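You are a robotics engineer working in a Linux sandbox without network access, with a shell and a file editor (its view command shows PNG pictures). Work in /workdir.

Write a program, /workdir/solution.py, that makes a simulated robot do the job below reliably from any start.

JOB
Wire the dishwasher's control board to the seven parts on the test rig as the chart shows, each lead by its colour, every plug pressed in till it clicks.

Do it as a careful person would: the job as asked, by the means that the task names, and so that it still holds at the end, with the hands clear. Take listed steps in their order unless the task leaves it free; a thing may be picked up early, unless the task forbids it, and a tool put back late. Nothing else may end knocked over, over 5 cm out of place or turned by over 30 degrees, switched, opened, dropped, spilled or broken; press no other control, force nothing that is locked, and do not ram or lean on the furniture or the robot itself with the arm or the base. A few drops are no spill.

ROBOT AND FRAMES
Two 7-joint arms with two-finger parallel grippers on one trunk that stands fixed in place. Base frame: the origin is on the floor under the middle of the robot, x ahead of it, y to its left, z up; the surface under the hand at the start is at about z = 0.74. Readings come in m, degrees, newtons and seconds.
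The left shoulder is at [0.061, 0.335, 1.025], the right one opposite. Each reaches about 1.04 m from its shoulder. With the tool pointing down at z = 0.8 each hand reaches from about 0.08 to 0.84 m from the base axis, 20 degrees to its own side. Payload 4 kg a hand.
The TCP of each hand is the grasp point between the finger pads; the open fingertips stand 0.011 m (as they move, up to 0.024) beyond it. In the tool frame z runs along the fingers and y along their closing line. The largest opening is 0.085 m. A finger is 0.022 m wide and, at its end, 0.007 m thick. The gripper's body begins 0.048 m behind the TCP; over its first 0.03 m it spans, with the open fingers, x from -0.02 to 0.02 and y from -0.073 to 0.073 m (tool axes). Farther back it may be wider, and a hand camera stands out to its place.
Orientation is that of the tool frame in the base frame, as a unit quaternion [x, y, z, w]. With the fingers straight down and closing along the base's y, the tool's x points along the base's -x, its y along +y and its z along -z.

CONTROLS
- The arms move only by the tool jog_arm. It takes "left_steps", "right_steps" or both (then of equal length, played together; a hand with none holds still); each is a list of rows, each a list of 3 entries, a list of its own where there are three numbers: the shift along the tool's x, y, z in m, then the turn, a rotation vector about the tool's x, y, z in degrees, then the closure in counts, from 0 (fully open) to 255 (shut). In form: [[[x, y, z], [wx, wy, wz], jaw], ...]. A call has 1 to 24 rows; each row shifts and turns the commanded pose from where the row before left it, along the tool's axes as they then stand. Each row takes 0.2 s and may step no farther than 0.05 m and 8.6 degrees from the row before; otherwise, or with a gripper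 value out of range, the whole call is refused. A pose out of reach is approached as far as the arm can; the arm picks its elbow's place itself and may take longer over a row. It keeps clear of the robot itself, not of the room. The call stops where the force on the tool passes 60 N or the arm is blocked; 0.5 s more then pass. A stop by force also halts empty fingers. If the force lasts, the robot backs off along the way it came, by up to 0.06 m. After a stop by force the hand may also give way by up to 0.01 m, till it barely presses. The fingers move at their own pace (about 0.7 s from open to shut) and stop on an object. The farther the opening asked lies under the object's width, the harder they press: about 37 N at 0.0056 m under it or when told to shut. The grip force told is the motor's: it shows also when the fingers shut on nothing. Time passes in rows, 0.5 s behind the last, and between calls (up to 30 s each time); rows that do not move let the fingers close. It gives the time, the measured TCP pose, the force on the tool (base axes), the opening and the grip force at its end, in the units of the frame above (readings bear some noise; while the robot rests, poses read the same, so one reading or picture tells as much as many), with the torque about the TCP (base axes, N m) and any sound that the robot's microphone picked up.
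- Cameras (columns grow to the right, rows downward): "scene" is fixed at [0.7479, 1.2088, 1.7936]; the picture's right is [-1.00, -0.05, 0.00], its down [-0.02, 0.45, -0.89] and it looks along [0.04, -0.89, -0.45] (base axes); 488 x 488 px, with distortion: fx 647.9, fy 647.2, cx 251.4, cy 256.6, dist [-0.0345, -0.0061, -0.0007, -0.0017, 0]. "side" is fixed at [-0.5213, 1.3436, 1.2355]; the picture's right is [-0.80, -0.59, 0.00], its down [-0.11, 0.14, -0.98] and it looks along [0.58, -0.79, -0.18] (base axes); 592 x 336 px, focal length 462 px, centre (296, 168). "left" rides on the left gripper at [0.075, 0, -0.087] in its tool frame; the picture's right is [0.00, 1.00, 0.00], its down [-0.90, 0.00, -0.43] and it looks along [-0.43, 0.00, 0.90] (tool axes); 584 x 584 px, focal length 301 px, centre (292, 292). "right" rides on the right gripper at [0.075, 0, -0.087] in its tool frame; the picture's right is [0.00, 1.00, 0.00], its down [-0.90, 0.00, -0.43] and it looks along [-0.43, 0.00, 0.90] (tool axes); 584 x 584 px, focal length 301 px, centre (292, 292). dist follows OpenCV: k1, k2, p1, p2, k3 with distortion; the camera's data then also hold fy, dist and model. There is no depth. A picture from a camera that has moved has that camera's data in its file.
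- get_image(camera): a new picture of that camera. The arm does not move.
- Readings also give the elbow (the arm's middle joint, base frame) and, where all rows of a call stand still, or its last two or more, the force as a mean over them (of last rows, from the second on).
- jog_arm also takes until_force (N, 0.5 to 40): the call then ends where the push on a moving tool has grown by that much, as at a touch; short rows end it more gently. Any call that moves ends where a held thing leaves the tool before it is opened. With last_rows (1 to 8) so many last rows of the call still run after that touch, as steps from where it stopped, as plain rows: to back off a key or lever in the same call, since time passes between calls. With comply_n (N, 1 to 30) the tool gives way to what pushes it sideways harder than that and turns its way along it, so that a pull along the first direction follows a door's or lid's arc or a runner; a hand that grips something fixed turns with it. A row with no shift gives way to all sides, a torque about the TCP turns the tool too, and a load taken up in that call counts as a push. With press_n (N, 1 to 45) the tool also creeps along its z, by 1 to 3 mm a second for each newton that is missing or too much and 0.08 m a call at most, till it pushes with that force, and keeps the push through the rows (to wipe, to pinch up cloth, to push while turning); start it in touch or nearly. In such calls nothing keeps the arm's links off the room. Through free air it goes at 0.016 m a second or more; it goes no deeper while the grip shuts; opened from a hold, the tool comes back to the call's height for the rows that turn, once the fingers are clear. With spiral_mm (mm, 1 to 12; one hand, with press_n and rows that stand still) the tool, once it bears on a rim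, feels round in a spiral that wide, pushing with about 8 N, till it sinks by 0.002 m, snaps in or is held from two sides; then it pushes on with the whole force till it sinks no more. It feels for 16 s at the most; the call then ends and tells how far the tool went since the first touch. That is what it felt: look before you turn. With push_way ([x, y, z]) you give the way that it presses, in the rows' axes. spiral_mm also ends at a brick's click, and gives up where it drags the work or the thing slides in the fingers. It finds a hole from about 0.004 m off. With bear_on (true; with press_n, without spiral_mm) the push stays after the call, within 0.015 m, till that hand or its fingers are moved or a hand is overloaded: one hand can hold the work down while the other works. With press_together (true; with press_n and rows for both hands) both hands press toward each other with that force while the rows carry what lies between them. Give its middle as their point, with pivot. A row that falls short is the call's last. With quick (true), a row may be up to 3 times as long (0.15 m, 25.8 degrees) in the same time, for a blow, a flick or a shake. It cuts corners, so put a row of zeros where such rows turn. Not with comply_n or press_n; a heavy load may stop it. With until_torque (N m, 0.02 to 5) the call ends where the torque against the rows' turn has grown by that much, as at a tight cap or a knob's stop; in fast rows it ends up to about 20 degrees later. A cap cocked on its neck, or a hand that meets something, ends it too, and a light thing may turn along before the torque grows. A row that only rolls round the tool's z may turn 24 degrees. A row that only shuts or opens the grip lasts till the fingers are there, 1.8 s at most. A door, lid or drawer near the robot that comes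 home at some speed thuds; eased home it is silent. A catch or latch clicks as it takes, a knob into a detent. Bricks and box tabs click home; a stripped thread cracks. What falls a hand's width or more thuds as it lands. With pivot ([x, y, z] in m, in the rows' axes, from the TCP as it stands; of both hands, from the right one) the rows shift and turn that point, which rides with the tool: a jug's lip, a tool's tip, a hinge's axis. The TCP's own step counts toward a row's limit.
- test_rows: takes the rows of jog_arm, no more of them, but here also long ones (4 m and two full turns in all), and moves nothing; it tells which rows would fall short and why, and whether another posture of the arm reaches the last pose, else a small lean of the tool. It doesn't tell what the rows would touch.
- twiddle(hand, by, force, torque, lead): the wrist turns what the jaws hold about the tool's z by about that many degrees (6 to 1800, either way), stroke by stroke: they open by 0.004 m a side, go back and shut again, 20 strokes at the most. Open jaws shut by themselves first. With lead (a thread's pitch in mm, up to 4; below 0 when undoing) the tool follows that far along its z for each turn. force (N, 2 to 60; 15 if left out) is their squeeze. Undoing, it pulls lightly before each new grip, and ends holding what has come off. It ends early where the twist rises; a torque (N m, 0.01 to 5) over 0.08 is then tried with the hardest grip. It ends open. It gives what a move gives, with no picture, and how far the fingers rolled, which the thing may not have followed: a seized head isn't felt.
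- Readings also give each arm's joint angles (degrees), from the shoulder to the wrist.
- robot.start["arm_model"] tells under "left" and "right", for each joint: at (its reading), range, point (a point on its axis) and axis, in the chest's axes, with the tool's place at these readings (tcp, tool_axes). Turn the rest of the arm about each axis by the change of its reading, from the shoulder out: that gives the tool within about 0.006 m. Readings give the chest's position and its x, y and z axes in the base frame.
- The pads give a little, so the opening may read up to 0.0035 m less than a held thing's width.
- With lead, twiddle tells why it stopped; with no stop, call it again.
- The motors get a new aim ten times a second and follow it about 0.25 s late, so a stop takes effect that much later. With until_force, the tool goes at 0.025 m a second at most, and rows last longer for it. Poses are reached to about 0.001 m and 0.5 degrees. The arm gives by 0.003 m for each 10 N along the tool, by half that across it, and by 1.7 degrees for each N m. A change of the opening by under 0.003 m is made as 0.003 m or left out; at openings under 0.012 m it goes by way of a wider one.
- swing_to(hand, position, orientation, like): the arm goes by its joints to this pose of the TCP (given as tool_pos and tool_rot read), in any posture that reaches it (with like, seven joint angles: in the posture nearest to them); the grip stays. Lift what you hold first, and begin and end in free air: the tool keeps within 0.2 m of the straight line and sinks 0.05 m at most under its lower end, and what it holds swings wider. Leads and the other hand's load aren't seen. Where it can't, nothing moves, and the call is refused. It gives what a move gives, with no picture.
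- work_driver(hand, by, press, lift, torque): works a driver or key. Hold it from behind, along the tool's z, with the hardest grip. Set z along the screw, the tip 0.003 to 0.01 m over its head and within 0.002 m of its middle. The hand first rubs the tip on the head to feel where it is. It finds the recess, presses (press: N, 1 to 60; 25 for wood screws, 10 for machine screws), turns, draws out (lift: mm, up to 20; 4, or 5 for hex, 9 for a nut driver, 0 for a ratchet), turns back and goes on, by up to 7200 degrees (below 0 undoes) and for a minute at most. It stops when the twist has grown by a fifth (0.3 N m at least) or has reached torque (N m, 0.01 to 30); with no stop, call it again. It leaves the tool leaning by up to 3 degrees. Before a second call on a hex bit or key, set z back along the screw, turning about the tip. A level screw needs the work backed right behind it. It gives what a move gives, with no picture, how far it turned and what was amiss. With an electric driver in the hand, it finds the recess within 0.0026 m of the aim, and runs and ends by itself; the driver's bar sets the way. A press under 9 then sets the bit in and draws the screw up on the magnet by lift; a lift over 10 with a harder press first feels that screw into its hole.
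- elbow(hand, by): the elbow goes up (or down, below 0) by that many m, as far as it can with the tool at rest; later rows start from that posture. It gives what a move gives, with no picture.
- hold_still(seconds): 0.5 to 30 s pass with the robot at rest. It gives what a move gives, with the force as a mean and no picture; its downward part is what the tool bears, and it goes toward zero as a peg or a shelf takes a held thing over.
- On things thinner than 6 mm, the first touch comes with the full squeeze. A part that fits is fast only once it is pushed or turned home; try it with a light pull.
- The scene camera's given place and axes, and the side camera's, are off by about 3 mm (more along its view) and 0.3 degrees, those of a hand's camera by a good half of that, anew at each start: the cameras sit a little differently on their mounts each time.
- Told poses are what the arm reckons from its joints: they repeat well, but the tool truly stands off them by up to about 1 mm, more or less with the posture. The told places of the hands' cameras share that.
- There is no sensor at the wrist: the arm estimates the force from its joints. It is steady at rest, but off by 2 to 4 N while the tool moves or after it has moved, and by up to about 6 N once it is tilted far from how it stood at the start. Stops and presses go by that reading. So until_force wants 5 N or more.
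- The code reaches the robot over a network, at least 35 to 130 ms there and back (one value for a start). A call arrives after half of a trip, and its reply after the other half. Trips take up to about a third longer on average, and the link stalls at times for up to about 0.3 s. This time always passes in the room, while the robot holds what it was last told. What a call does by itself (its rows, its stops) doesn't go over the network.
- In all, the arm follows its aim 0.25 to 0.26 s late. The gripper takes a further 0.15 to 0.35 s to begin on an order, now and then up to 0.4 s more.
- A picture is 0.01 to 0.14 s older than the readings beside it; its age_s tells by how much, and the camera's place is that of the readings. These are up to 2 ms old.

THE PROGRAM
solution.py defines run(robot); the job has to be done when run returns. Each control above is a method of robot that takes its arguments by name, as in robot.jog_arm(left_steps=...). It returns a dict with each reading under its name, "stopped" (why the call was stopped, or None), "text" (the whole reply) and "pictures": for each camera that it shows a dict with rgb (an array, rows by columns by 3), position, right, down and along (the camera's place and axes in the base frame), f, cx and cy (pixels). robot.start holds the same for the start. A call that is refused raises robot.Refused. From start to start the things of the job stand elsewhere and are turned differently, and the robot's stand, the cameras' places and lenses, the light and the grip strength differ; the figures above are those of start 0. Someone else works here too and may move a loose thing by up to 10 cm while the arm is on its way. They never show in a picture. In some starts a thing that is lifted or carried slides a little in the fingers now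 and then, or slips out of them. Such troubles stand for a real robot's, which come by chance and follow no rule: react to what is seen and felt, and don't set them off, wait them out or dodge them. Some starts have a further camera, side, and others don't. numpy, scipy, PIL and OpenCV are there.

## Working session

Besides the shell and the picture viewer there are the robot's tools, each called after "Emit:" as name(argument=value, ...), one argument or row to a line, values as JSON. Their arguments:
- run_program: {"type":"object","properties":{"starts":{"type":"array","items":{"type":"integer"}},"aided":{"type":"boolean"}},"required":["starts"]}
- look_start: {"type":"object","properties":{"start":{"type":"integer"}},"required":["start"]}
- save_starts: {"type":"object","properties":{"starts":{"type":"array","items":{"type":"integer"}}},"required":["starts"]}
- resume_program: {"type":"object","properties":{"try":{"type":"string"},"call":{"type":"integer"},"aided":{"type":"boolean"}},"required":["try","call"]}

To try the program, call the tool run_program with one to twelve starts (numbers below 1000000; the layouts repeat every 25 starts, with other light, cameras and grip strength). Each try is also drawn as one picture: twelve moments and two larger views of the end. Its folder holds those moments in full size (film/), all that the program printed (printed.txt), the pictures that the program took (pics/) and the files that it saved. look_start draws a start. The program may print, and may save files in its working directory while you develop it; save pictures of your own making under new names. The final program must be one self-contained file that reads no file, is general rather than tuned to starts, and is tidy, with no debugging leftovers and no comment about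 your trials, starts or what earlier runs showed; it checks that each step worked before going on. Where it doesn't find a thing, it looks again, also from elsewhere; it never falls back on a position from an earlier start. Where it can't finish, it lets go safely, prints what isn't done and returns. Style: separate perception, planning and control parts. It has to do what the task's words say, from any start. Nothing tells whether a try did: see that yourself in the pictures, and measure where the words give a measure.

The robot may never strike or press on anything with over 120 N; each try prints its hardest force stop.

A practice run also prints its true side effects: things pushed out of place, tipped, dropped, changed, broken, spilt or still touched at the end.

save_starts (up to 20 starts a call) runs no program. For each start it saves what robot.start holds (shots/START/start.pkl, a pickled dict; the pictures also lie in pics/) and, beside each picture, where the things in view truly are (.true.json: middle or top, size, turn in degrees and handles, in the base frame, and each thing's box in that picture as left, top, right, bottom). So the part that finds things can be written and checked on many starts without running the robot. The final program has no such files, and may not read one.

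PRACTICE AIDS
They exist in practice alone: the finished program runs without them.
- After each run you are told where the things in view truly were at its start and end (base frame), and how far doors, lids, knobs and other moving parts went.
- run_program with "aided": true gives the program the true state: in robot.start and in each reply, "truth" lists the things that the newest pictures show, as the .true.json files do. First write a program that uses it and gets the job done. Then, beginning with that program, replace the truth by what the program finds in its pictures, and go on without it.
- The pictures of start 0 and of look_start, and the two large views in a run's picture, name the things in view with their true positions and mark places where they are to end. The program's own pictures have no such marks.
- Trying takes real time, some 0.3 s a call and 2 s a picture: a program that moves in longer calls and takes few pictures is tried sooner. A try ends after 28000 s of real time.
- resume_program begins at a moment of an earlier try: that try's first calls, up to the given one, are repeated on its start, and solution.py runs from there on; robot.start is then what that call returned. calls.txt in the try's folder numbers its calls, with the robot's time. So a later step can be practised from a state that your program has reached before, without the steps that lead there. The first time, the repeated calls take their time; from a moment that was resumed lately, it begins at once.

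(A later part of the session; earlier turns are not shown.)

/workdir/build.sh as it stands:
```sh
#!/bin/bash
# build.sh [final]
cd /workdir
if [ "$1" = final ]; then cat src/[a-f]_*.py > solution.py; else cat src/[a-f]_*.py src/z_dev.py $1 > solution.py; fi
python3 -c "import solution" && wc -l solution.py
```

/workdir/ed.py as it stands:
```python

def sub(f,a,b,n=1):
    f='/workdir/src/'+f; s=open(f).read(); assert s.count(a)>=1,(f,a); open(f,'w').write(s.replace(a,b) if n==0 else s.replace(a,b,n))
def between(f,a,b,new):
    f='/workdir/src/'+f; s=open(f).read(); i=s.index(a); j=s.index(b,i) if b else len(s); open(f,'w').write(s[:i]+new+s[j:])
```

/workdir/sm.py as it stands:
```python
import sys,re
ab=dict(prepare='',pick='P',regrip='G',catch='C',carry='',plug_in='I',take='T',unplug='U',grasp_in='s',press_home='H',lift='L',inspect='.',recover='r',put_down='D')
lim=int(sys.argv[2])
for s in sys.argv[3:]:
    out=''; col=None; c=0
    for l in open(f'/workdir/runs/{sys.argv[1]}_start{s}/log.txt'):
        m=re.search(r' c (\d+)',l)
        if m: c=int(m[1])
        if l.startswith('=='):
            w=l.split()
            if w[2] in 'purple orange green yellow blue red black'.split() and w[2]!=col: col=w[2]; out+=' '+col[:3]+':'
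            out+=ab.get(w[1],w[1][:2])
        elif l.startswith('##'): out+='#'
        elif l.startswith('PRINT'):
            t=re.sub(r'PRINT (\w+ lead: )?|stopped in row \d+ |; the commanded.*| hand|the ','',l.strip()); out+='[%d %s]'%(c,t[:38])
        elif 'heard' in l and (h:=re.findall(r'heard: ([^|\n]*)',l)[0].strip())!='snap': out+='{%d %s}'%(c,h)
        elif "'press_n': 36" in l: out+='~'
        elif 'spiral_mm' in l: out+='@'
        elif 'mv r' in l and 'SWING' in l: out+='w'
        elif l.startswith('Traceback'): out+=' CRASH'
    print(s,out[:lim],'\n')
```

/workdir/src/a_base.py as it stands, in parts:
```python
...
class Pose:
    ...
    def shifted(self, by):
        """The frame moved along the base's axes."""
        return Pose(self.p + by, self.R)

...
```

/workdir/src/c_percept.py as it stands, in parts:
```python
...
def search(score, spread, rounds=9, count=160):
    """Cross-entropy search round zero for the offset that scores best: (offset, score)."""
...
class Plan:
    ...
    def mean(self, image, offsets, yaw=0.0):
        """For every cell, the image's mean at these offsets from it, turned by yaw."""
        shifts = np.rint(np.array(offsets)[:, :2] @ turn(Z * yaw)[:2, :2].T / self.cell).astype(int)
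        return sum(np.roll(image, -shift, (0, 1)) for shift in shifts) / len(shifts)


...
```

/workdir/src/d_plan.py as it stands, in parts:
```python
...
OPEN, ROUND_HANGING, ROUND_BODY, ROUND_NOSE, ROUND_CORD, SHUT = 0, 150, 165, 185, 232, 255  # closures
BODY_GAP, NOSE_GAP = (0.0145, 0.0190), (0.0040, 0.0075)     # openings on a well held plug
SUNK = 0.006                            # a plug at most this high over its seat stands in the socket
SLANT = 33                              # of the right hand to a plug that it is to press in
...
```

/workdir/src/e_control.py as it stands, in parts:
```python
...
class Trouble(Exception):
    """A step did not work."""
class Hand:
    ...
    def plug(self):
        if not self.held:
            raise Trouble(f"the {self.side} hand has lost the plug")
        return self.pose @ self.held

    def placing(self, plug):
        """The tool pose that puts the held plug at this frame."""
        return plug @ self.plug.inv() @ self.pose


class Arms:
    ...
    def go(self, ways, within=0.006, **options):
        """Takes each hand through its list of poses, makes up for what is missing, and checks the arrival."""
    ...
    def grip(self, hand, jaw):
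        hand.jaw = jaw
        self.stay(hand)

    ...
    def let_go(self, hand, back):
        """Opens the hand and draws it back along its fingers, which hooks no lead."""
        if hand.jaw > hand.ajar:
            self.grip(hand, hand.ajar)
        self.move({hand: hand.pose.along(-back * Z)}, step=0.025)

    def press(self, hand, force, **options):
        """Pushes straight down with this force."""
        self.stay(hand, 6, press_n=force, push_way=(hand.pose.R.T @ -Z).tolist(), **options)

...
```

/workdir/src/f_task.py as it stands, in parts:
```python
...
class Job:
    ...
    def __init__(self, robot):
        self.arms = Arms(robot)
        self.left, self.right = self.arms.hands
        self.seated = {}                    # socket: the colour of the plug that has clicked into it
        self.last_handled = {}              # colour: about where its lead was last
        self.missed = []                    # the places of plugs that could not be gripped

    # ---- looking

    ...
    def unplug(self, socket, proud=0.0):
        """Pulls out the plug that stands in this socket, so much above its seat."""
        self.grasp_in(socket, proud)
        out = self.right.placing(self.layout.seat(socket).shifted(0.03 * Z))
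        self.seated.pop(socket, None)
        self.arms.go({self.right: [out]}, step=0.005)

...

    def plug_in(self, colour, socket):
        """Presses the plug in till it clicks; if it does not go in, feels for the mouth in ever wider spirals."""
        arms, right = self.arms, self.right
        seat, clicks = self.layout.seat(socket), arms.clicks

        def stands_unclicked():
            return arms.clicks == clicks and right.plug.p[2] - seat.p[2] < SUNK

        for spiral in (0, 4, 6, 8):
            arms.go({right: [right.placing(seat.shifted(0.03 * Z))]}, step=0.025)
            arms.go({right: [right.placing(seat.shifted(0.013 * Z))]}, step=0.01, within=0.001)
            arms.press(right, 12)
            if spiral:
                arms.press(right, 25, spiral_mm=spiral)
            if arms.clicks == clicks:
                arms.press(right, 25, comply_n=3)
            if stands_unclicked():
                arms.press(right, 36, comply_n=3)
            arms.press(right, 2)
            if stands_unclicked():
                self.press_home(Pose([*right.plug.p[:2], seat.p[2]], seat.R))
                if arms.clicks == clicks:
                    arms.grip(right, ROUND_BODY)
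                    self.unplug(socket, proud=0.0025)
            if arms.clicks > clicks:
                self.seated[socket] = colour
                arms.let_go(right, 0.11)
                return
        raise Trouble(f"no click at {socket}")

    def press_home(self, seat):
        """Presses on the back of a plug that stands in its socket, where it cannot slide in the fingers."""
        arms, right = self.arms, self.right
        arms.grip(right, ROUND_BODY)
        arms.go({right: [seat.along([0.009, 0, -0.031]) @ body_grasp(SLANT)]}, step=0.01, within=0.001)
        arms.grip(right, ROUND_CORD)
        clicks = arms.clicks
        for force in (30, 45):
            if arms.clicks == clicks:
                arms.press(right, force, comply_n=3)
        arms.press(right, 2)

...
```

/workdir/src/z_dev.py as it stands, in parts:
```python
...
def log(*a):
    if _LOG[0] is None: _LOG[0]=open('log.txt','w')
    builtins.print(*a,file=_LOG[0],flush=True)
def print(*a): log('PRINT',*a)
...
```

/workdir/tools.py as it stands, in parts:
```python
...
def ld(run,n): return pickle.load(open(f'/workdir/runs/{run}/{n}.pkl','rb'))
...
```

```bash
cd /workdir; python3 - <<'E'
from ed import *
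between('f_task.py','    def plug_in(self, colour, socket):','    def press_home(','''    def plug_in(self, colour, socket):
        """Presses the plug in till it clicks; where it misses the mouth, feels for that in ever wider spirals."""
        arms, right = self.arms, self.right
        seat, clicks, spiral = self.layout.seat(socket), arms.clicks, 0
        aside = np.mean(self.felt, axis=0)
        for attempt in range(4):
            arms.go({right: [right.placing(seat.shifted(aside + 0.03 * Z))]}, step=0.025)
            arms.go({right: [right.placing(seat.shifted(aside + 0.013 * Z))]}, step=0.01, within=0.001)
            if not self.push(seat, spiral):
                spiral = max(4, spiral + 2)
                continue
            aside, spiral = np.clip(right.plug.p - seat.p, -0.005, 0.005) * [1, 1, 0], 0
            if arms.clicks == clicks and attempt:
                self.press_home(seat.shifted(aside))
                if arms.clicks == clicks:
                    arms.grip(right, ROUND_BODY)
                    self.unplug(socket, proud=0.0025)
            if arms.clicks > clicks:
                self.seated[socket] = colour
                self.felt.append(aside)
                arms.let_go(right, 0.11)
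                return
        raise Trouble(f"no click at {socket}")

    def push(self, seat, spiral):
        """Pushes the plug down, harder once it has sunk into the mouth; tells whether it has."""
        arms, right = self.arms, self.right
        clicks = arms.clicks
        arms.press(right, 12)
        mouth = max(seat.p[2] + SUNK, right.plug.p[2] - 0.0015)
        if spiral:
            arms.press(right, 25, spiral_mm=spiral)
        for force in (25, 36, 36):
            if arms.clicks == clicks:
                arms.press(right, force, comply_n=3)
            depth = right.plug.p[2]
            arms.press(right, 2)
            if arms.clicks > clicks:
                return True
            if min(depth, right.plug.p[2]) > mouth:
                return False
        return True

''')
sub('f_task.py','''        self.missed = []                    # the places of plugs that could not be gripped
''','''        self.missed = []                    # the places of plugs that could not be gripped
        self.felt = [-0.001 * X]            # the arm's give, then how far aside of their seen places plugs went in
''')
E
./build.sh; python3 mock.py 3
```

```text
1177 solution.py
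0 t 618 low 0.746 troubles 0 []
1 t 855 low 0.746 troubles 9 []
2 t 890 low 0.746 troubles 8 []
```

```bash
cd /workdir; sed -i 's/^SUNK = 0.006 /SUNK = 0.005 /' src/d_plan.py; cat > t6.py <<'E'
import re,numpy as np,sys
num=lambda s:np.array([float(x) for x in re.findall(r'-?\d+\.?\d*',s)])
for s in sys.argv[2:]:
    G=[];C=[];I=[];T=[]
    for l in open(f'runs/{sys.argv[1]}_start{s}/log.txt'):
        if l.startswith('=='): step=l.split()[1]
        m=re.search(r'fit \[([^\]]*)\] ([\d.]+).* d \[([^\]]*)\] \[([^\]]*)\]',l)
        if m and step=='regrip': d=num(m[3]); G.append('%.0f,%.0f,%d'%(d[0],d[2],num(m[4])[1]))
        if m and step=='take': d=num(m[3]); T.append('%.0f,%.0f,%d'%(d[1],d[2],num(m[4])[0]))
        m=re.search(r'fit \[\d+, \d+, \d+\].*vs truth \[([^\]]*)\]',l)
        if m: C.append('%.0f,%.0f,%.1f'%tuple(num(m[1])))
    print(s,'G',' '.join(G).replace('-0,','0,'),'| C',' '.join(C).replace('-0,','0,'),'| T',' '.join(T).replace('-0,','0,'))
E
python3 t6.py 019 28 36 37 38 39 40 41 42 43 44; grep -l "left the tool" runs/01[0-4]*/log.txt
```

```text
28 G 0,1,1 0,1,0 -1,1,1 0,0,-1 1,2,0 1,1,1 2,2,-1 | C 0,0,-1.2 -1,0,-1.3 0,2,0.0 0,-2,-1.0 -1,-1,-2.6 | T 1,1,-1 0,-1,-7 0,0,3 1,2,3 -2,0,-1 1,-1,-8 -4,1,3
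36 G 0,-1,-1 1,1,-3 -2,-1,-1 0,-2,-4 0,0,1 0,1,-2 2,1,-2 | C 3,-2,0.9 3,-2,0.2 1,0,0.8 2,-11,-1.2 1,-1,0.5 0,-4,-0.7 | T -2,0,0 -3,0,6 -3,0,1 2,1,-6 -7,1,-2 0,0,-4 -3,-2,6
37 G -1,0,0 1,0,0 -1,-1,-1 0,-1,0 0,0,-2 1,1,0 1,0,0 | C 3,-4,-1.7 1,-1,-0.1 -1,1,0.2 -1,1,0.1 0,0,0.2 | T -4,0,-4 -2,0,6 -2,0,3 1,2,-1 0,1,0 0,1,-4 0,0,6
38 G 0,1,0 2,0,0 0,1,1 2,1,0 2,0,0 1,1,-1 2,0,-1 | C 0,0,-0.1 0,0,0.2 0,1,-0.1 2,0,0.3 4,-4,-2.0 | T -1,-1,0 -1,0,-6 -1,-1,-4 -3,1,5 0,1,-4 -7,-2,-9 -2,0,-4
39 G 1,1,-1 3,1,0 0,1,0 1,1,0 2,1,0 1,1,-1 2,1,-2 | C 1,2,0.8 5,-3,-1.5 4,-1,0.9 0,-1,-0.1 0,1,-0.1 | T 0,1,1 1,1,-6 -2,0,-1 -2,1,5 0,0,-3 -1,0,5 -3,1,2
40 G 0,1,-2 2,0,-3 0,0,-1 1,0,0 1,0,-3 3,0,-7 3,1,-1 | C 1,1,0.0 1,-1,-0.6 0,2,1.2 1,0,0.5 0,0,-0.6 | T 2,2,-1 -2,-2,5 0,0,-4 2,2,0 -2,0,3 -2,1,3 -3,1,3
41 G 0,2,0 2,2,-2 0,2,1 1,2,0 1,2,0 2,2,0 3,2,-1 | C 2,-4,-2.5 0,-1,-0.8 0,-1,-1.7 0,-1,-1.1 2,-2,-0.3 | T -4,-3,1 0,-1,-6 -2,-1,-7 0,0,-3 0,0,-5 -2,0,-3 -2,-1,6 -2,1,-4
42 G 0,0,0 1,0,0 0,1,1 2,2,0 2,2,0 2,1,0 2,1,-1 | C 4,-4,-1.1 4,-4,-1.2 0,1,-0.2 0,0,-0.5 1,0,-1.1 | T -5,-3,-3 0,0,-7 -3,-1,-3 3,1,-6 1,0,-3 -1,-1,-11 -1,-2,0
43 G -1,0,0 2,1,0 -1,0,-1 1,0,0 0,0,-1 1,0,1 1,2,-2 | C 2,-6,-2.4 3,-4,-1.7 0,0,0.4 2,-4,-1.8 0,-1,-0.8 | T -4,-1,-2 1,-1,-5 -2,-1,-2 2,1,-6 -2,0,-3 -2,-1,6 0,-1,5
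44 G 0,4,0 3,2,1 1,4,1 1,-1,0 2,3,-1 2,4,-2 1,3,-1 | C 1,1,-1.3 1,0,-0.5 1,0,-0.4 1,-1,-1.3 -1,1,-2.1 | T 0,0,-4 -3,-2,5 0,1,-5 -2,-1,-1 -1,0,-5 -4,-1,5 2,-1,-2
runs/012_start2/log.txt
runs/012_start24/log.txt
runs/014_start0/log.txt
runs/014_start9/log.txt
```

```bash
cd /workdir; ./build.sh; python3 mock.py 2
```

```text
1177 solution.py
0 t 618 low 0.746 troubles 0 []
1 t 855 low 0.746 troubles 9 []
```

Emit:
run_program(
  starts=[45,46,47,48,49,50,51,52,53,54,55,56],
  aided=true,
)

```text
start 45: the program ran to its end; ended at 812 s after 553 calls; force stops 0; side effects: none; picture: runs/020_start45/film.png
truly, at the start (base frame, m): yellow harness lead middle [0.599, 0.008, 0.747]; yellow harness plug middle [0.576, -0.086, 0.75], turned -101.0 degrees; yellow harness plug middle [0.614, -0.088, 0.75], turned -91.0 degrees; blue harness lead middle [0.643, -0.751, 0.747]; blue harness plug middle [0.618, -0.657, 0.75], turned -86.0 degrees; blue harness plug middle [0.656, -0.655, 0.75], turned -88.0 degrees; green harness lead middle [0.671, 0.004, 0.747]; green harness plug middle [0.647, -0.09, 0.75], turned -96.0 degrees; green harness plug middle [0.685, -0.092, 0.75], turned -99.0 degrees; red harness lead middle [0.715, -0.747, 0.747]; red harness plug middle [0.69, -0.653, 0.75], turned -85.0 degrees; red harness plug middle [0.728, -0.651, 0.75], turned -84.0 degrees; purple harness lead middle [0.743, 0.001, 0.747]; purple harness plug middle [0.719, -0.094, 0.75], turned -101.0 degrees; purple harness plug middle [0.757, -0.096, 0.75], turned -91.0 degrees; black harness lead middle [0.787, -0.743, 0.747]
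truly, at the end (base frame, m): yellow harness lead middle [0.666, -0.268, 0.834]; yellow harness plug middle [0.693, -0.216, 0.782], turned -179.0 degrees; yellow harness plug middle [0.593, -0.273, 0.788], turned 1.0 degrees; blue harness lead middle [0.695, -0.223, 0.804]; blue harness plug middle [0.768, -0.246, 0.782], turned 1.0 degrees; blue harness plug middle [0.593, -0.227, 0.788], turned -179.0 degrees; green harness lead middle [0.664, -0.379, 0.816]; green harness plug middle [0.693, -0.316, 0.782], turned -178.0 degrees; green harness plug middle [0.592, -0.411, 0.788], turned 1.0 degrees; red harness lead middle [0.693, -0.325, 0.804]; red harness plug middle [0.767, -0.366, 0.782], turned 1.0 degrees; red harness plug middle [0.593, -0.319, 0.788], turned -179.0 degrees; purple harness lead middle [0.661, -0.479, 0.811]; purple harness plug middle [0.692, -0.416, 0.782], turned -180.0 degrees; purple harness plug middle [0.591, -0.503, 0.788], turned 1.0 degrees; black harness lead middle [0.698, -0.406, 0.811]

start 46: the program ran to its end; ended at 715 s after 528 calls; force stops 0; side effects: none; picture: runs/020_start46/film.png
truly, at the start (base frame, m): yellow harness lead middle [0.586, 0.002, 0.747]; yellow harness plug middle [0.574, -0.095, 0.75], turned -94.0 degrees; yellow harness plug middle [0.612, -0.092, 0.75], turned -84.0 degrees; blue harness lead middle [0.635, -0.754, 0.747]; blue harness plug middle [0.616, -0.658, 0.75], turned -90.0 degrees; blue harness plug middle [0.654, -0.658, 0.75], turned -92.0 degrees; green harness lead middle [0.658, 0.007, 0.747]; green harness plug middle [0.646, -0.089, 0.75], turned -89.0 degrees; green harness plug middle [0.684, -0.087, 0.75], turned -92.0 degrees; red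 harness lead middle [0.707, -0.753, 0.747]; red harness plug middle [0.688, -0.658, 0.75], turned -88.0 degrees; red harness plug middle [0.726, -0.658, 0.75], turned -87.0 degrees; purple harness lead middle [0.729, 0.013, 0.747]; purple harness plug middle [0.718, -0.084, 0.75], turned -94.0 degrees; purple harness plug middle [0.756, -0.081, 0.75], turned -84.0 degrees; black harness lead middle [0.779, -0.754, 0.747]
truly, at the end (base frame, m): yellow harness lead middle [0.654, -0.301, 0.81]; yellow harness plug middle [0.687, -0.249, 0.782], turned -178.0 degrees; yellow harness plug middle [0.589, -0.31, 0.788], turned 2.0 degrees; blue harness lead middle [0.691, -0.265, 0.815]; blue harness plug middle [0.763, -0.277, 0.782], turned 2.0 degrees; blue harness plug middle [0.587, -0.264, 0.788], turned -178.0 degrees; green harness lead middle [0.663, -0.414, 0.817]; green harness plug middle [0.69, -0.349, 0.782], turned -177.0 degrees; green harness plug middle [0.593, -0.448, 0.788], turned 2.0 degrees; red harness lead middle [0.69, -0.358, 0.803]; red harness plug middle [0.766, -0.397, 0.782], turned 3.0 degrees; red harness plug middle [0.59, -0.356, 0.788], turned -178.0 degrees; purple harness lead middle [0.664, -0.512, 0.81]; purple harness plug middle [0.693, -0.449, 0.782], turned -178.0 degrees; purple harness plug middle [0.596, -0.54, 0.788], turned 3.0 degrees; black harness lead middle [0.696, -0.444, 0.813]

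start 47: the program ran to its end; ended at 773 s after 557 calls; force stops 0; side effects: none; picture: runs/020_start47/film.png
truly, at the start (base frame, m): yellow harness lead middle [0.599, -0.007, 0.747]; yellow harness plug middle [0.58, -0.103, 0.75], turned -98.0 degrees; yellow harness plug middle [0.618, -0.103, 0.75], turned -89.0 degrees; blue harness lead middle [0.627, -0.781, 0.747]; blue harness plug middle [0.612, -0.685, 0.75], turned -92.0 degrees; blue harness plug middle [0.65, -0.686, 0.75], turned -94.0 degrees; green harness lead middle [0.671, -0.007, 0.747]; green harness plug middle [0.652, -0.103, 0.75], turned -92.0 degrees; green harness plug middle [0.69, -0.103, 0.75], turned -96.0 degrees; red harness lead middle [0.699, -0.784, 0.747]; red harness plug middle [0.684, -0.688, 0.75], turned -91.0 degrees; red harness plug middle [0.722, -0.69, 0.75], turned -90.0 degrees; purple harness lead middle [0.743, -0.007, 0.747]; purple harness plug middle [0.724, -0.103, 0.75], turned -98.0 degrees; purple harness plug middle [0.762, -0.103, 0.75], turned -89.0 degrees; black harness lead middle [0.771, -0.788, 0.747]
truly, at the end (base frame, m): yellow harness lead middle [0.645, -0.291, 0.812]; yellow harness plug middle [0.678, -0.24, 0.782], turned -178.0 degrees; yellow harness plug middle [0.579, -0.3, 0.788], turned 2.0 degrees; blue harness lead middle [0.684, -0.255, 0.814]; blue harness plug middle [0.753, -0.269, 0.782], turned 2.0 degrees; blue harness plug middle [0.578, -0.254, 0.788], turned -178.0 degrees; green harness lead middle [0.652, -0.406, 0.818]; green harness plug middle [0.68, -0.341, 0.782], turned -178.0 degrees; green harness plug middle [0.582, -0.439, 0.788], turned 2.0 degrees; red harness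 lead middle [0.679, -0.35, 0.804]; red harness plug middle [0.756, -0.389, 0.782], turned 3.0 degrees; red harness plug middle [0.58, -0.346, 0.788], turned -178.0 degrees; purple harness lead middle [0.652, -0.503, 0.81]; purple harness plug middle [0.682, -0.44, 0.782], turned -177.0 degrees; purple harness plug middle [0.584, -0.531, 0.788], turned 2.0 degrees; black harness lead middle [0.686, -0.435, 0.813]

start 48: the program ran to its end; ended at 759 s after 526 calls; force stops 0; side effects: none; picture: runs/020_start48/film.png
truly, at the start (base frame, m): yellow harness lead middle [0.591, 0.005, 0.747]; yellow harness plug middle [0.577, -0.092, 0.75], turned -95.0 degrees; yellow harness plug middle [0.615, -0.09, 0.75], turned -85.0 degrees; blue harness lead middle [0.635, -0.754, 0.747]; blue harness plug middle [0.616, -0.658, 0.75], turned -90.0 degrees; blue harness plug middle [0.654, -0.658, 0.75], turned -92.0 degrees; green harness lead middle [0.663, 0.009, 0.747]; green harness plug middle [0.649, -0.088, 0.75], turned -90.0 degrees; green harness plug middle [0.687, -0.086, 0.75], turned -93.0 degrees; red harness lead middle [0.707, -0.753, 0.747]; red harness plug middle [0.688, -0.658, 0.75], turned -88.0 degrees; red harness plug middle [0.726, -0.658, 0.75], turned -87.0 degrees; purple harness lead middle [0.735, 0.012, 0.747]; purple harness plug middle [0.721, -0.084, 0.75], turned -95.0 degrees; purple harness plug middle [0.759, -0.082, 0.75], turned -85.0 degrees; black harness lead middle [0.779, -0.754, 0.747]
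truly, at the end (base frame, m): yellow harness lead middle [0.646, -0.299, 0.818]; yellow harness plug middle [0.674, -0.244, 0.782], turned -176.0 degrees; yellow harness plug middle [0.577, -0.307, 0.788], turned 4.0 degrees; blue harness lead middle [0.677, -0.252, 0.804]; blue harness plug middle [0.75, -0.27, 0.782], turned 4.0 degrees; blue harness plug middle [0.575, -0.261, 0.788], turned -176.0 degrees; green harness lead middle [0.653, -0.411, 0.817]; green harness plug middle [0.679, -0.344, 0.782], turned -176.0 degrees; green harness plug middle [0.584, -0.445, 0.788], turned 3.0 degrees; red harness lead middle [0.682, -0.348, 0.819]; red harness plug middle [0.756, -0.39, 0.782], turned 3.0 degrees; red harness plug middle [0.58, -0.353, 0.788], turned -177.0 degrees; purple harness lead middle [0.656, -0.509, 0.81]; purple harness plug middle [0.684, -0.444, 0.782], turned -177.0 degrees; purple harness plug middle [0.589, -0.537, 0.789], turned 4.0 degrees; black harness lead middle [0.687, -0.439, 0.813]

start 49: the program ran to its end; ended at 764 s after 532 calls; force stops 0; side effects: none; picture: runs/020_start49/film.png
truly, at the start (base frame, m): yellow harness lead middle [0.594, -0.068, 0.747]; yellow harness plug middle [0.576, -0.164, 0.75], turned -98.0 degrees; yellow harness plug middle [0.614, -0.164, 0.75], turned -88.0 degrees; blue harness lead middle [0.632, -0.825, 0.747]; blue harness plug middle [0.613, -0.729, 0.75], turned -90.0 degrees; blue harness plug middle [0.651, -0.729, 0.75], turned -92.0 degrees; green harness lead middle [0.666, -0.068, 0.747]; green harness plug middle [0.648, -0.164, 0.75], turned -92.0 degrees; green harness plug middle [0.686, -0.163, 0.75], turned -95.0 degrees; red harness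 lead middle [0.703, -0.825, 0.747]; red harness plug middle [0.685, -0.729, 0.75], turned -88.0 degrees; red harness plug middle [0.723, -0.729, 0.75], turned -88.0 degrees; purple harness lead middle [0.738, -0.067, 0.747]; purple harness plug middle [0.72, -0.163, 0.75], turned -98.0 degrees; purple harness plug middle [0.758, -0.163, 0.75], turned -88.0 degrees; black harness lead middle [0.776, -0.825, 0.747]
truly, at the end (base frame, m): yellow harness lead middle [0.647, -0.343, 0.809]; yellow harness plug middle [0.681, -0.294, 0.782], turned -180.0 degrees; yellow harness plug middle [0.581, -0.351, 0.788], turned 1.0 degrees; blue harness lead middle [0.684, -0.316, 0.802]; blue harness plug middle [0.756, -0.325, 0.782], turned 0.0 degrees; blue harness plug middle [0.581, -0.305, 0.788], turned -180.0 degrees; green harness lead middle [0.654, -0.458, 0.818]; green harness plug middle [0.68, -0.394, 0.782], turned -179.0 degrees; green harness plug middle [0.58, -0.489, 0.788], turned 1.0 degrees; red harness lead middle [0.681, -0.404, 0.804]; red harness plug middle [0.755, -0.445, 0.782], turned 0.0 degrees; red harness plug middle [0.581, -0.397, 0.788], turned -180.0 degrees; purple harness lead middle [0.648, -0.557, 0.811]; purple harness plug middle [0.68, -0.495, 0.782], turned 180.0 degrees; purple harness plug middle [0.579, -0.581, 0.788], turned 1.0 degrees; black harness lead middle [0.684, -0.489, 0.813]

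start 50: the program ran to its end; ended at 766 s after 528 calls; force stops 0; side effects: none; picture: runs/020_start50/film.png
truly, at the start (base frame, m): yellow harness lead middle [0.6, 0.013, 0.747]; yellow harness plug middle [0.581, -0.083, 0.75], turned -99.0 degrees; yellow harness plug middle [0.619, -0.083, 0.75], turned -88.0 degrees; blue harness lead middle [0.635, -0.754, 0.747]; blue harness plug middle [0.616, -0.658, 0.75], turned -90.0 degrees; blue harness plug middle [0.654, -0.658, 0.75], turned -92.0 degrees; green harness lead middle [0.672, 0.012, 0.747]; green harness plug middle [0.653, -0.084, 0.75], turned -93.0 degrees; green harness plug middle [0.691, -0.084, 0.75], turned -96.0 degrees; red harness lead middle [0.707, -0.753, 0.747]; red harness plug middle [0.688, -0.658, 0.75], turned -88.0 degrees; red harness plug middle [0.726, -0.658, 0.75], turned -87.0 degrees; purple harness lead middle [0.744, 0.012, 0.747]; purple harness plug middle [0.725, -0.084, 0.75], turned -99.0 degrees; purple harness plug middle [0.763, -0.084, 0.75], turned -88.0 degrees; black harness lead middle [0.779, -0.754, 0.747]
truly, at the end (base frame, m): yellow harness lead middle [0.65, -0.29, 0.833]; yellow harness plug middle [0.678, -0.239, 0.782], turned 179.0 degrees; yellow harness plug middle [0.576, -0.294, 0.788], turned 0.0 degrees; blue harness lead middle [0.676, -0.244, 0.802]; blue harness plug middle [0.752, -0.271, 0.782], turned -1.0 degrees; blue harness plug middle [0.578, -0.248, 0.788], turned 179.0 degrees; green harness lead middle [0.645, -0.403, 0.817]; green harness plug middle [0.676, -0.339, 0.782], turned 180.0 degrees; green harness plug middle [0.573, -0.433, 0.788], turned -1.0 degrees; red harness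 lead middle [0.675, -0.349, 0.804]; red harness plug middle [0.749, -0.391, 0.782], turned 0.0 degrees; red harness plug middle [0.576, -0.34, 0.788], turned 178.0 degrees; purple harness lead middle [0.642, -0.501, 0.81]; purple harness plug middle [0.673, -0.439, 0.782], turned 179.0 degrees; purple harness plug middle [0.571, -0.525, 0.788], turned -1.0 degrees; black harness lead middle [0.678, -0.435, 0.813]

start 51: the program ran to its end; ended at 752 s after 531 calls; force stops 0; side effects: none; picture: runs/020_start51/film.png
truly, at the start (base frame, m): yellow harness lead middle [0.607, 0.036, 0.747]; yellow harness plug middle [0.575, -0.056, 0.75], turned -106.0 degrees; yellow harness plug middle [0.613, -0.062, 0.75], turned -96.0 degrees; blue harness lead middle [0.645, -0.782, 0.747]; blue harness plug middle [0.613, -0.69, 0.75], turned -82.0 degrees; blue harness plug middle [0.651, -0.685, 0.75], turned -84.0 degrees; green harness lead middle [0.678, 0.026, 0.747]; green harness plug middle [0.647, -0.066, 0.75], turned -101.0 degrees; green harness plug middle [0.684, -0.071, 0.75], turned -103.0 degrees; red harness lead middle [0.716, -0.773, 0.747]; red harness plug middle [0.685, -0.681, 0.75], turned -81.0 degrees; red harness plug middle [0.722, -0.676, 0.75], turned -80.0 degrees; purple harness lead middle [0.749, 0.017, 0.747]; purple harness plug middle [0.718, -0.076, 0.75], turned -106.0 degrees; purple harness plug middle [0.756, -0.081, 0.75], turned -96.0 degrees; black harness lead middle [0.787, -0.764, 0.747]
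truly, at the end (base frame, m): yellow harness lead middle [0.665, -0.283, 0.816]; yellow harness plug middle [0.694, -0.23, 0.782], turned -178.0 degrees; yellow harness plug middle [0.595, -0.29, 0.788], turned 2.0 degrees; blue harness lead middle [0.696, -0.237, 0.804]; blue harness plug middle [0.769, -0.258, 0.782], turned 3.0 degrees; blue harness plug middle [0.594, -0.244, 0.788], turned -176.0 degrees; green harness lead middle [0.674, -0.396, 0.821]; green harness plug middle [0.696, -0.33, 0.782], turned -177.0 degrees; green harness plug middle [0.598, -0.428, 0.788], turned 3.0 degrees; red harness lead middle [0.699, -0.333, 0.818]; red harness plug middle [0.772, -0.378, 0.782], turned 2.0 degrees; red harness plug middle [0.596, -0.336, 0.788], turned -178.0 degrees; purple harness lead middle [0.67, -0.494, 0.813]; purple harness plug middle [0.699, -0.43, 0.782], turned -178.0 degrees; purple harness plug middle [0.601, -0.52, 0.788], turned 2.0 degrees; black harness lead middle [0.702, -0.424, 0.815]

start 52: the program ran to its end; ended at 16 s after 6 calls; force stops 0; side effects: none; picture: runs/020_start52/film.png
truly, at the start (base frame, m): yellow harness lead middle [0.591, -0.009, 0.747]; yellow harness plug middle [0.574, -0.106, 0.75], turned -97.0 degrees; yellow harness plug middle [0.612, -0.105, 0.75], turned -87.0 degrees; blue harness lead middle [0.636, -0.748, 0.747]; blue harness plug middle [0.615, -0.652, 0.75], turned -89.0 degrees; blue harness plug middle [0.653, -0.652, 0.75], turned -91.0 degrees; green harness lead middle [0.663, -0.008, 0.747]; green harness plug middle [0.646, -0.104, 0.75], turned -91.0 degrees; green harness plug middle [0.684, -0.103, 0.75], turned -94.0 degrees; red harness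 lead middle [0.707, -0.746, 0.747]; red harness plug middle [0.687, -0.651, 0.75], turned -87.0 degrees; red harness plug middle [0.725, -0.651, 0.75], turned -86.0 degrees; purple harness lead middle [0.735, -0.006, 0.747]; purple harness plug middle [0.718, -0.102, 0.75], turned -97.0 degrees; purple harness plug middle [0.756, -0.101, 0.75], turned -87.0 degrees; black harness lead middle [0.78, -0.746, 0.747]
truly, at the end (base frame, m): yellow harness lead middle [0.591, -0.009, 0.747]; yellow harness plug middle [0.574, -0.106, 0.75], turned -97.0 degrees; yellow harness plug middle [0.612, -0.105, 0.75], turned -87.0 degrees; blue harness lead middle [0.636, -0.748, 0.747]; blue harness plug middle [0.615, -0.652, 0.75], turned -89.0 degrees; blue harness plug middle [0.653, -0.652, 0.75], turned -91.0 degrees; green harness lead middle [0.663, -0.008, 0.747]; green harness plug middle [0.646, -0.104, 0.75], turned -91.0 degrees; green harness plug middle [0.684, -0.103, 0.75], turned -94.0 degrees; red harness lead middle [0.707, -0.746, 0.747]; red harness plug middle [0.687, -0.651, 0.75], turned -87.0 degrees; red harness plug middle [0.725, -0.651, 0.75], turned -86.0 degrees; purple harness lead middle [0.735, -0.006, 0.747]; purple harness plug middle [0.718, -0.102, 0.75], turned -97.0 degrees; purple harness plug middle [0.756, -0.101, 0.75], turned -87.0 degrees; black harness lead middle [0.78, -0.746, 0.747]

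start 53: the program ran to its end; ended at 719 s after 517 calls; force stops 0; side effects: none; picture: runs/020_start53/film.png
truly, at the start (base frame, m): yellow harness lead middle [0.609, 0.023, 0.747]; yellow harness plug middle [0.579, -0.071, 0.75], turned -105.0 degrees; yellow harness plug middle [0.617, -0.075, 0.75], turned -95.0 degrees; blue harness lead middle [0.635, -0.754, 0.747]; blue harness plug middle [0.616, -0.658, 0.75], turned -90.0 degrees; blue harness plug middle [0.654, -0.658, 0.75], turned -92.0 degrees; green harness lead middle [0.68, 0.014, 0.747]; green harness plug middle [0.651, -0.079, 0.75], turned -99.0 degrees; green harness plug middle [0.688, -0.083, 0.75], turned -102.0 degrees; red harness lead middle [0.707, -0.753, 0.747]; red harness plug middle [0.688, -0.658, 0.75], turned -88.0 degrees; red harness plug middle [0.726, -0.658, 0.75], turned -87.0 degrees; purple harness lead middle [0.752, 0.006, 0.747]; purple harness plug middle [0.722, -0.087, 0.75], turned -105.0 degrees; purple harness plug middle [0.76, -0.091, 0.75], turned -95.0 degrees; black harness lead middle [0.779, -0.754, 0.747]
truly, at the end (base frame, m): yellow harness lead middle [0.642, -0.29, 0.816]; yellow harness plug middle [0.67, -0.237, 0.782], turned -177.0 degrees; yellow harness plug middle [0.572, -0.299, 0.788], turned 3.0 degrees; blue harness lead middle [0.668, -0.243, 0.801]; blue harness plug middle [0.746, -0.264, 0.782], turned 3.0 degrees; blue harness plug middle [0.571, -0.253, 0.788], turned -176.0 degrees; green harness lead middle [0.647, -0.404, 0.817]; green harness plug middle [0.674, -0.337, 0.782], turned -177.0 degrees; green harness plug middle [0.577, -0.437, 0.788], turned 3.0 degrees; red harness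 lead middle [0.676, -0.342, 0.82]; red harness plug middle [0.75, -0.385, 0.782], turned 3.0 degrees; red harness plug middle [0.574, -0.345, 0.788], turned -178.0 degrees; purple harness lead middle [0.649, -0.501, 0.811]; purple harness plug middle [0.677, -0.437, 0.782], turned -177.0 degrees; purple harness plug middle [0.581, -0.529, 0.788], turned 3.0 degrees; black harness lead middle [0.681, -0.432, 0.814]

start 54: the program ran to its end; ended at 841 s after 581 calls; force stops 0; side effects: none; picture: runs/020_start54/film.png
truly, at the start (base frame, m): yellow harness lead middle [0.588, -0.021, 0.747]; yellow harness plug middle [0.576, -0.118, 0.75], turned -94.0 degrees; yellow harness plug middle [0.614, -0.116, 0.75], turned -84.0 degrees; blue harness lead middle [0.634, -0.738, 0.747]; blue harness plug middle [0.613, -0.643, 0.75], turned -88.0 degrees; blue harness plug middle [0.651, -0.642, 0.75], turned -90.0 degrees; green harness lead middle [0.66, -0.016, 0.747]; green harness plug middle [0.648, -0.113, 0.75], turned -89.0 degrees; green harness plug middle [0.686, -0.111, 0.75], turned -92.0 degrees; red harness lead middle [0.706, -0.736, 0.747]; red harness plug middle [0.685, -0.641, 0.75], turned -87.0 degrees; red harness plug middle [0.723, -0.64, 0.75], turned -86.0 degrees; purple harness lead middle [0.731, -0.011, 0.747]; purple harness plug middle [0.719, -0.108, 0.75], turned -94.0 degrees; purple harness plug middle [0.757, -0.106, 0.75], turned -84.0 degrees; black harness lead middle [0.778, -0.735, 0.747]
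truly, at the end (base frame, m): yellow harness lead middle [0.654, -0.278, 0.812]; yellow harness plug middle [0.686, -0.227, 0.782], turned -177.0 degrees; yellow harness plug middle [0.588, -0.288, 0.788], turned 3.0 degrees; blue harness lead middle [0.691, -0.243, 0.815]; blue harness plug middle [0.762, -0.255, 0.782], turned 2.0 degrees; blue harness plug middle [0.587, -0.242, 0.788], turned -178.0 degrees; green harness lead middle [0.662, -0.393, 0.823]; green harness plug middle [0.689, -0.327, 0.782], turned -178.0 degrees; green harness plug middle [0.592, -0.426, 0.788], turned 2.0 degrees; red harness lead middle [0.688, -0.337, 0.804]; red harness plug middle [0.765, -0.375, 0.782], turned 3.0 degrees; red harness plug middle [0.589, -0.334, 0.788], turned -178.0 degrees; purple harness lead middle [0.662, -0.49, 0.811]; purple harness plug middle [0.692, -0.427, 0.782], turned -177.0 degrees; purple harness plug middle [0.594, -0.518, 0.788], turned 3.0 degrees; black harness lead middle [0.698, -0.427, 0.843]

start 55: the program ran to its end; ended at 742 s after 524 calls; force stops 0; side effects: none; picture: runs/020_start55/film.png
truly, at the start (base frame, m): yellow harness lead middle [0.595, 0.001, 0.747]; yellow harness plug middle [0.581, -0.096, 0.75], turned -96.0 degrees; yellow harness plug middle [0.619, -0.094, 0.75], turned -86.0 degrees; blue harness lead middle [0.641, -0.757, 0.747]; blue harness plug middle [0.616, -0.662, 0.75], turned -86.0 degrees; blue harness plug middle [0.654, -0.66, 0.75], turned -88.0 degrees; green harness lead middle [0.667, 0.004, 0.747]; green harness plug middle [0.653, -0.093, 0.75], turned -90.0 degrees; green harness plug middle [0.691, -0.091, 0.75], turned -93.0 degrees; red harness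 lead middle [0.712, -0.753, 0.747]; red harness plug middle [0.688, -0.658, 0.75], turned -85.0 degrees; red harness plug middle [0.726, -0.656, 0.75], turned -84.0 degrees; purple harness lead middle [0.739, 0.007, 0.747]; purple harness plug middle [0.725, -0.09, 0.75], turned -96.0 degrees; purple harness plug middle [0.763, -0.088, 0.75], turned -86.0 degrees; black harness lead middle [0.785, -0.749, 0.747]
truly, at the end (base frame, m): yellow harness lead middle [0.669, -0.259, 0.816]; yellow harness plug middle [0.698, -0.208, 0.782], turned -179.0 degrees; yellow harness plug middle [0.598, -0.266, 0.788], turned 1.0 degrees; blue harness lead middle [0.701, -0.215, 0.804]; blue harness plug middle [0.773, -0.237, 0.782], turned 1.0 degrees; blue harness plug middle [0.598, -0.22, 0.788], turned -179.0 degrees; green harness lead middle [0.672, -0.372, 0.817]; green harness plug middle [0.699, -0.308, 0.782], turned -178.0 degrees; green harness plug middle [0.599, -0.404, 0.788], turned 2.0 degrees; red harness lead middle [0.702, -0.311, 0.819]; red harness plug middle [0.774, -0.357, 0.782], turned 1.0 degrees; red harness plug middle [0.598, -0.312, 0.788], turned -179.0 degrees; purple harness lead middle [0.668, -0.469, 0.809]; purple harness plug middle [0.699, -0.408, 0.782], turned -179.0 degrees; purple harness plug middle [0.599, -0.496, 0.788], turned 1.0 degrees; black harness lead middle [0.702, -0.402, 0.812]

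start 56: the program ran to its end; ended at 742 s after 539 calls; force stops 0; side effects: none; picture: runs/020_start56/film.png
truly, at the start (base frame, m): yellow harness lead middle [0.597, -0.017, 0.747]; yellow harness plug middle [0.578, -0.113, 0.75], turned -98.0 degrees; yellow harness plug middle [0.616, -0.112, 0.75], turned -88.0 degrees; blue harness lead middle [0.635, -0.753, 0.747]; blue harness plug middle [0.616, -0.657, 0.75], turned -90.0 degrees; blue harness plug middle [0.654, -0.657, 0.75], turned -92.0 degrees; green harness lead middle [0.669, -0.016, 0.747]; green harness plug middle [0.65, -0.112, 0.75], turned -93.0 degrees; green harness plug middle [0.688, -0.112, 0.75], turned -96.0 degrees; red harness lead middle [0.707, -0.753, 0.747]; red harness plug middle [0.688, -0.657, 0.75], turned -88.0 degrees; red harness plug middle [0.726, -0.657, 0.75], turned -87.0 degrees; purple harness lead middle [0.741, -0.016, 0.747]; purple harness plug middle [0.722, -0.112, 0.75], turned -98.0 degrees; purple harness plug middle [0.76, -0.112, 0.75], turned -88.0 degrees; black harness lead middle [0.779, -0.753, 0.747]
truly, at the end (base frame, m): yellow harness lead middle [0.654, -0.305, 0.814]; yellow harness plug middle [0.684, -0.254, 0.782], turned -179.0 degrees; yellow harness plug middle [0.584, -0.313, 0.788], turned 1.0 degrees; blue harness lead middle [0.688, -0.27, 0.827]; blue harness plug middle [0.759, -0.284, 0.782], turned 0.0 degrees; blue harness plug middle [0.584, -0.267, 0.788], turned -179.0 degrees; green harness lead middle [0.657, -0.418, 0.817]; green harness plug middle [0.684, -0.355, 0.782], turned -178.0 degrees; green harness plug middle [0.584, -0.451, 0.788], turned 1.0 degrees; red harness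 lead middle [0.687, -0.359, 0.818]; red harness plug middle [0.759, -0.404, 0.782], turned 1.0 degrees; red harness plug middle [0.584, -0.359, 0.788], turned -179.0 degrees; purple harness lead middle [0.654, -0.516, 0.809]; purple harness plug middle [0.684, -0.455, 0.782], turned -179.0 degrees; purple harness plug middle [0.585, -0.543, 0.788], turned 1.0 degrees; black harness lead middle [0.689, -0.45, 0.812]
```

```bash
cd /workdir; python3 sm.py 020 400 45 46 47 48 49 50 51 52 53 54 55 56 | grep -v '^$'; for s in 45 46 47 48 49 50 51 52 53 54 55 56; do echo -n "$s:$(grep -c 'heard: snap' runs/020_start$s/log.txt) "; done; echo; cut -c1-420 runs/020_start52/log.txt | head -12
```

```text
45  pur:PGCI@~TI. ora:PGCITI. gre:PGCITI. yel:PGCITI. blu:PGCITI. red:PGCITI. bla:PGCITI~~~~H. 
46  pur:PGCITI. ora:PGCITI. gre:PGCITI. yel:PGCITI. blu:PGCITI. red:PGCITI. bla:PGCI~TI. 
47  pur:PGCITI. ora:PGCITI. gre:PGCITI. yel:PGCITI. blu:PGCITI. red:PGCITI. bla:PGCI~TI. 
48  pur:PGCI@TI. ora:PGCITI. gre:PGCITI.w yel:PGCITI. blu:PGCITI. red:PGCITI. bla:PGCITI. 
49  pur:PGCITI. ora:PGCITI. gre:PGCITI. yel:PGCITI. blu:PGCITI. red:PGCITI.w bla:PGCITI.w 
50  pur:PGCITI@. ora:PGCI~TI. gre:PGCITI. yel:PGCITI. blu:PGCITI. red:PGCI~TI. bla:PGCITI. 
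51  pur:PGCITI. ora:PGCITI. gre:PGCITI. yel:PGCITI. blu:PGCITI@. red:PGCITI. bla:PGCITI. 
52 [6 Stopped: a pose is out of reach]D[6 Not done: purple lead is not plugged i][6 Not done: orange lead is not plugged i][6 Not done: green lead is not plugged in][6 Not done: yellow lead is not plugged i][6 Not done: blue lead is not plugged int][6 Not done: red lead is not plugged into][6 Not done: black lead is not plugged in] 
53  pur:PGCITI. ora:PGCITI. gre:PGCITI. yel:PGCITI. blu:PGCITI. red:PGCI~TI. bla:PGCITI. 
54  pur:PGCI~TI. ora:PG[93 (right): held thing left tool]r.PLGCITI. gre:PGCITI. yel:PGCITI.w blu:PGCI~TI. red:PGCITI@. bla:PGC[525 (left): arm was blocked]rCLITI.w 
55  pur:PGCI@TI. ora:PGCITI. gre:PGCITI~. yel:PGCITI. blu:PGCITI. red:PGCITI. bla:PGCITI. 
56  pur:PGCITI. ora:PGCI~TI. gre:PGCITI. yel:PGCI@TI. blu:PGCITI. red:PGCITI. bla:PGCITI.w 
45:14 46:14 47:14 48:14 49:14 50:14 51:14 52:0 53:14 54:14 55:14 56:14 
== prepare | t None call 0 wall 0
   mv l 0 SWING [ 560.2  250.1 1070.1] q [-52  65 -55  82 140 -77 -62] f [1. 0. 0.] gap 0.0853  t 11.1 c 1 
   pic 1 l  
   mv r 0  [ 465.5 -388.2 1084.3] q [129 -59  60  85  57 117 175] f [-0. -1.  0.] gap 0.0853  t 13.0 c 3 right hand out of reach, approached as far as the arm can: row 6 (row 6: joint 6, 7 at its end (1 is at the shoulder); short by 0.003 m and 2.0 degrees)
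   mv r 0  [ 465.6 -387.7 1083.9] q [128 -59  60  85  57 117 175] f [ 0. -2. -1.] gap 0.0853  t 13.8 c 4 right hand out of reach, approached as far as the arm can: row 1 (row 1: joint 6, 7 at its end (1 is at the shoulder); short by 0.007 m and 8.0 degrees)
   mv r 0  [ 465.5 -386.4 1082.7] q [129 -59  60  86  58 117 175] f [ 1. -1.  0.] gap 0.0853  t 14.6 c 5 right hand out of reach, approached as far as the arm can: row 1 (row 1: joint 6, 7 at its end (1 is at the shoulder); short by 0.007 m and 8.0 degrees)
   mv r 0  [ 465.5 -386.4 1082.7] q [129 -59  60  86  58 117 175] f [ 1. -2. -0.] gap 0.0853  t 15.5 c 6 right hand out of reach, approached as far as the arm can: row 1 (row 1: joint 6, 7 at its end (1 is at the shoulder); short by 0.007 m and 8.0 degrees)
!! TROUBLE prepare a pose is out of reach
PRINT Stopped: a pose is out of reach
== put_down | t 15.5 call 6 wall 12
PRINT Not done: the purple lead is not plugged into dispenser and J7.
PRINT Not done: the orange lead is not plugged into water valve and J6.
```

```bash
cd /workdir; cat > f.sh <<'E'
#!/bin/bash
# f.sh RUN START PATTERN N [WIDTH]
grep -A$4 -m1 -E "$3" runs/$1_start$2/log.txt | sed -E 's/ +/ /g; s/\[ /[/g; s/ t [0-9.]+ / /; s/.press_n.: //; s/; the commanded pose is now the measured one//; s/\.([] ])/\1/g' | cut -c1-${5:-170}
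E
chmod +x f.sh; ./f.sh 020 54 "== regrip orange" 3; ./f.sh 020 54 "== catch black" 14 260; python3 t2.py 020 45 | grep "bla J4"; python3 - <<'E'
from off import *
import glob,re
for r in ['019_start%d'%s for s in (28,36,37,38,39,40,41,42,43,44)]+['020_start%d'%s for s in range(45,57)]:
    d=ld(r,'p001'); print(r[-2:],np.array(d['right_joint angles']).astype(int).tolist(),end='; ')
E
```

```text
== regrip orange | call 92 wall 237
 mv r 255 [768.5 -106.7 900.7] q [7 67 -50 30 47 81 62] f [-0 2 1] gap 0.0 c 93 stopped in row 3 (right hand): the held thing left the tool
!! TROUBLE regrip stopped in row 3 (right hand): the held thing left the tool
PRINT orange lead: stopped in row 3 (right hand): the held thing left the tool
== catch black | call 508 wall 1296
 mv r 255 [596.2 -139.9 1154.7] q [65 17 54 81 -5 56 -15] f [-1 -0 1] gap 0.0172 c 509 
 mv l 150 [656.1 -47.4 866.6] q [-18 117 -111 64 38 50 83] f [3 -2 2] gap 0.0348 c 510 
 pic 79 l 
 mv l 150 [619 -57.6 868.1] q [-27 107 -78 100 53 -13 54] f [4 -3 2] gap 0.0348 c 512 
 pic 80 l 
 fit [79, 80] 0.92 [651.8 -162.9 882 ] d [-0.2 0.2 0.1] [0 0 -0] rv [3 4 57] 
 mv r 255 [629.6 -88 1153 ] q [59 43 62 45 -11 88 -55] f [0 1 0] gap 0.0169 c 514 
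 mv l 150 [656.7 -49.6 866.4] q [-17 118 -112 63 39 51 83] f [2 -3 2] gap 0.0348 c 515 
 pic 81 l 
 mv l 150 [618.6 -56.6 866.6] q [-27 107 -77 101 54 -14 54] f [4 -2 2] gap 0.0348 c 517 
 pic 82 l 
 fit [81, 82] 1.03 [655.2 -137.1 879.9] d [0 -0 -0] [0 0 -0] rv [1 12 -86] 
 mv r 255 [607.3 -165.9 1159.7] q [25 18 32 75 -38 71 60] f [-1 1 -0] gap 0.0172 c 519 
 mv l 150 [656.4 -48.9 873.3] q [-17 117 -112 64 38 51 83] f [4 -4 2] gap 0.0348 c 520 
    bla J4 ih() | 12 h0.8 d0.7,-0.3 f-4,0,10 | 25 h-2.8 d0.3,-0.2 f-4,0,24 | 36 h-2.9 d0.0,-0.2 f-4,0,37 | 36 h-2.9 d0.0,-0.3 f-3,0,36 | 12 h0.7 d0.6,0.2 f-4,0,11 | 25 h-2.9 d0.4,0.0 f-3,1,24 | 36 h-2.9 d0.1,-0.1 f-4,1,37 | 36 h-2.9 d0.1,0.0 f-1,-1,34 | T30 h0.6 d11.7,-0.7 f-5,-1,28*
28 [-50, 24, 20, 82, -8, 74, -107]; 36 [20, 21, 56, 80, -18, 87, -145]; 37 [35, 23, 67, 89, -22, 81, -145]; 38 [-10, 28, 31, 79, -14, 75, -137]; 39 [30, 23, 62, 90, -21, 78, -146]; 40 [-3, 29, 40, 74, -19, 82, -137]; 41 [19, 24, 55, 87, -20, 78, -142]; 42 [44, 23, 73, 92, -23, 81, -149]; 43 [26, 27, 68, 77, -25, 91, -141]; 44 [20, 20, 49, 93, -16, 73, -147]; 45 [13, 23, 52, 78, -18, 86, -142]; 46 [-10, 29, 30, 81, -15, 73, -137]; 47 [22, 15, 54, 92, -12, 78, -147]; 48 [-60, 4, 2, 96, 0, 78, -116]; 49 [-13, 18, 27, 90, -8, 72, -137]; 50 [16, 25, 47, 92, -19, 71, -146]; 51 [15, 30, 50, 85, -23, 75, -143]; 52 [116, -37, 76, 92, 36, 95, 140]; 53 [21, 16, 48, 96, -13, 72, -150]; 54 [-46, 24, 27, 80, -11, 77, -106]; 55 [-5, 28, 40, 74, -18, 83, -135]; 56 [16, 19, 52, 85, -15, 82, -143]; 
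```

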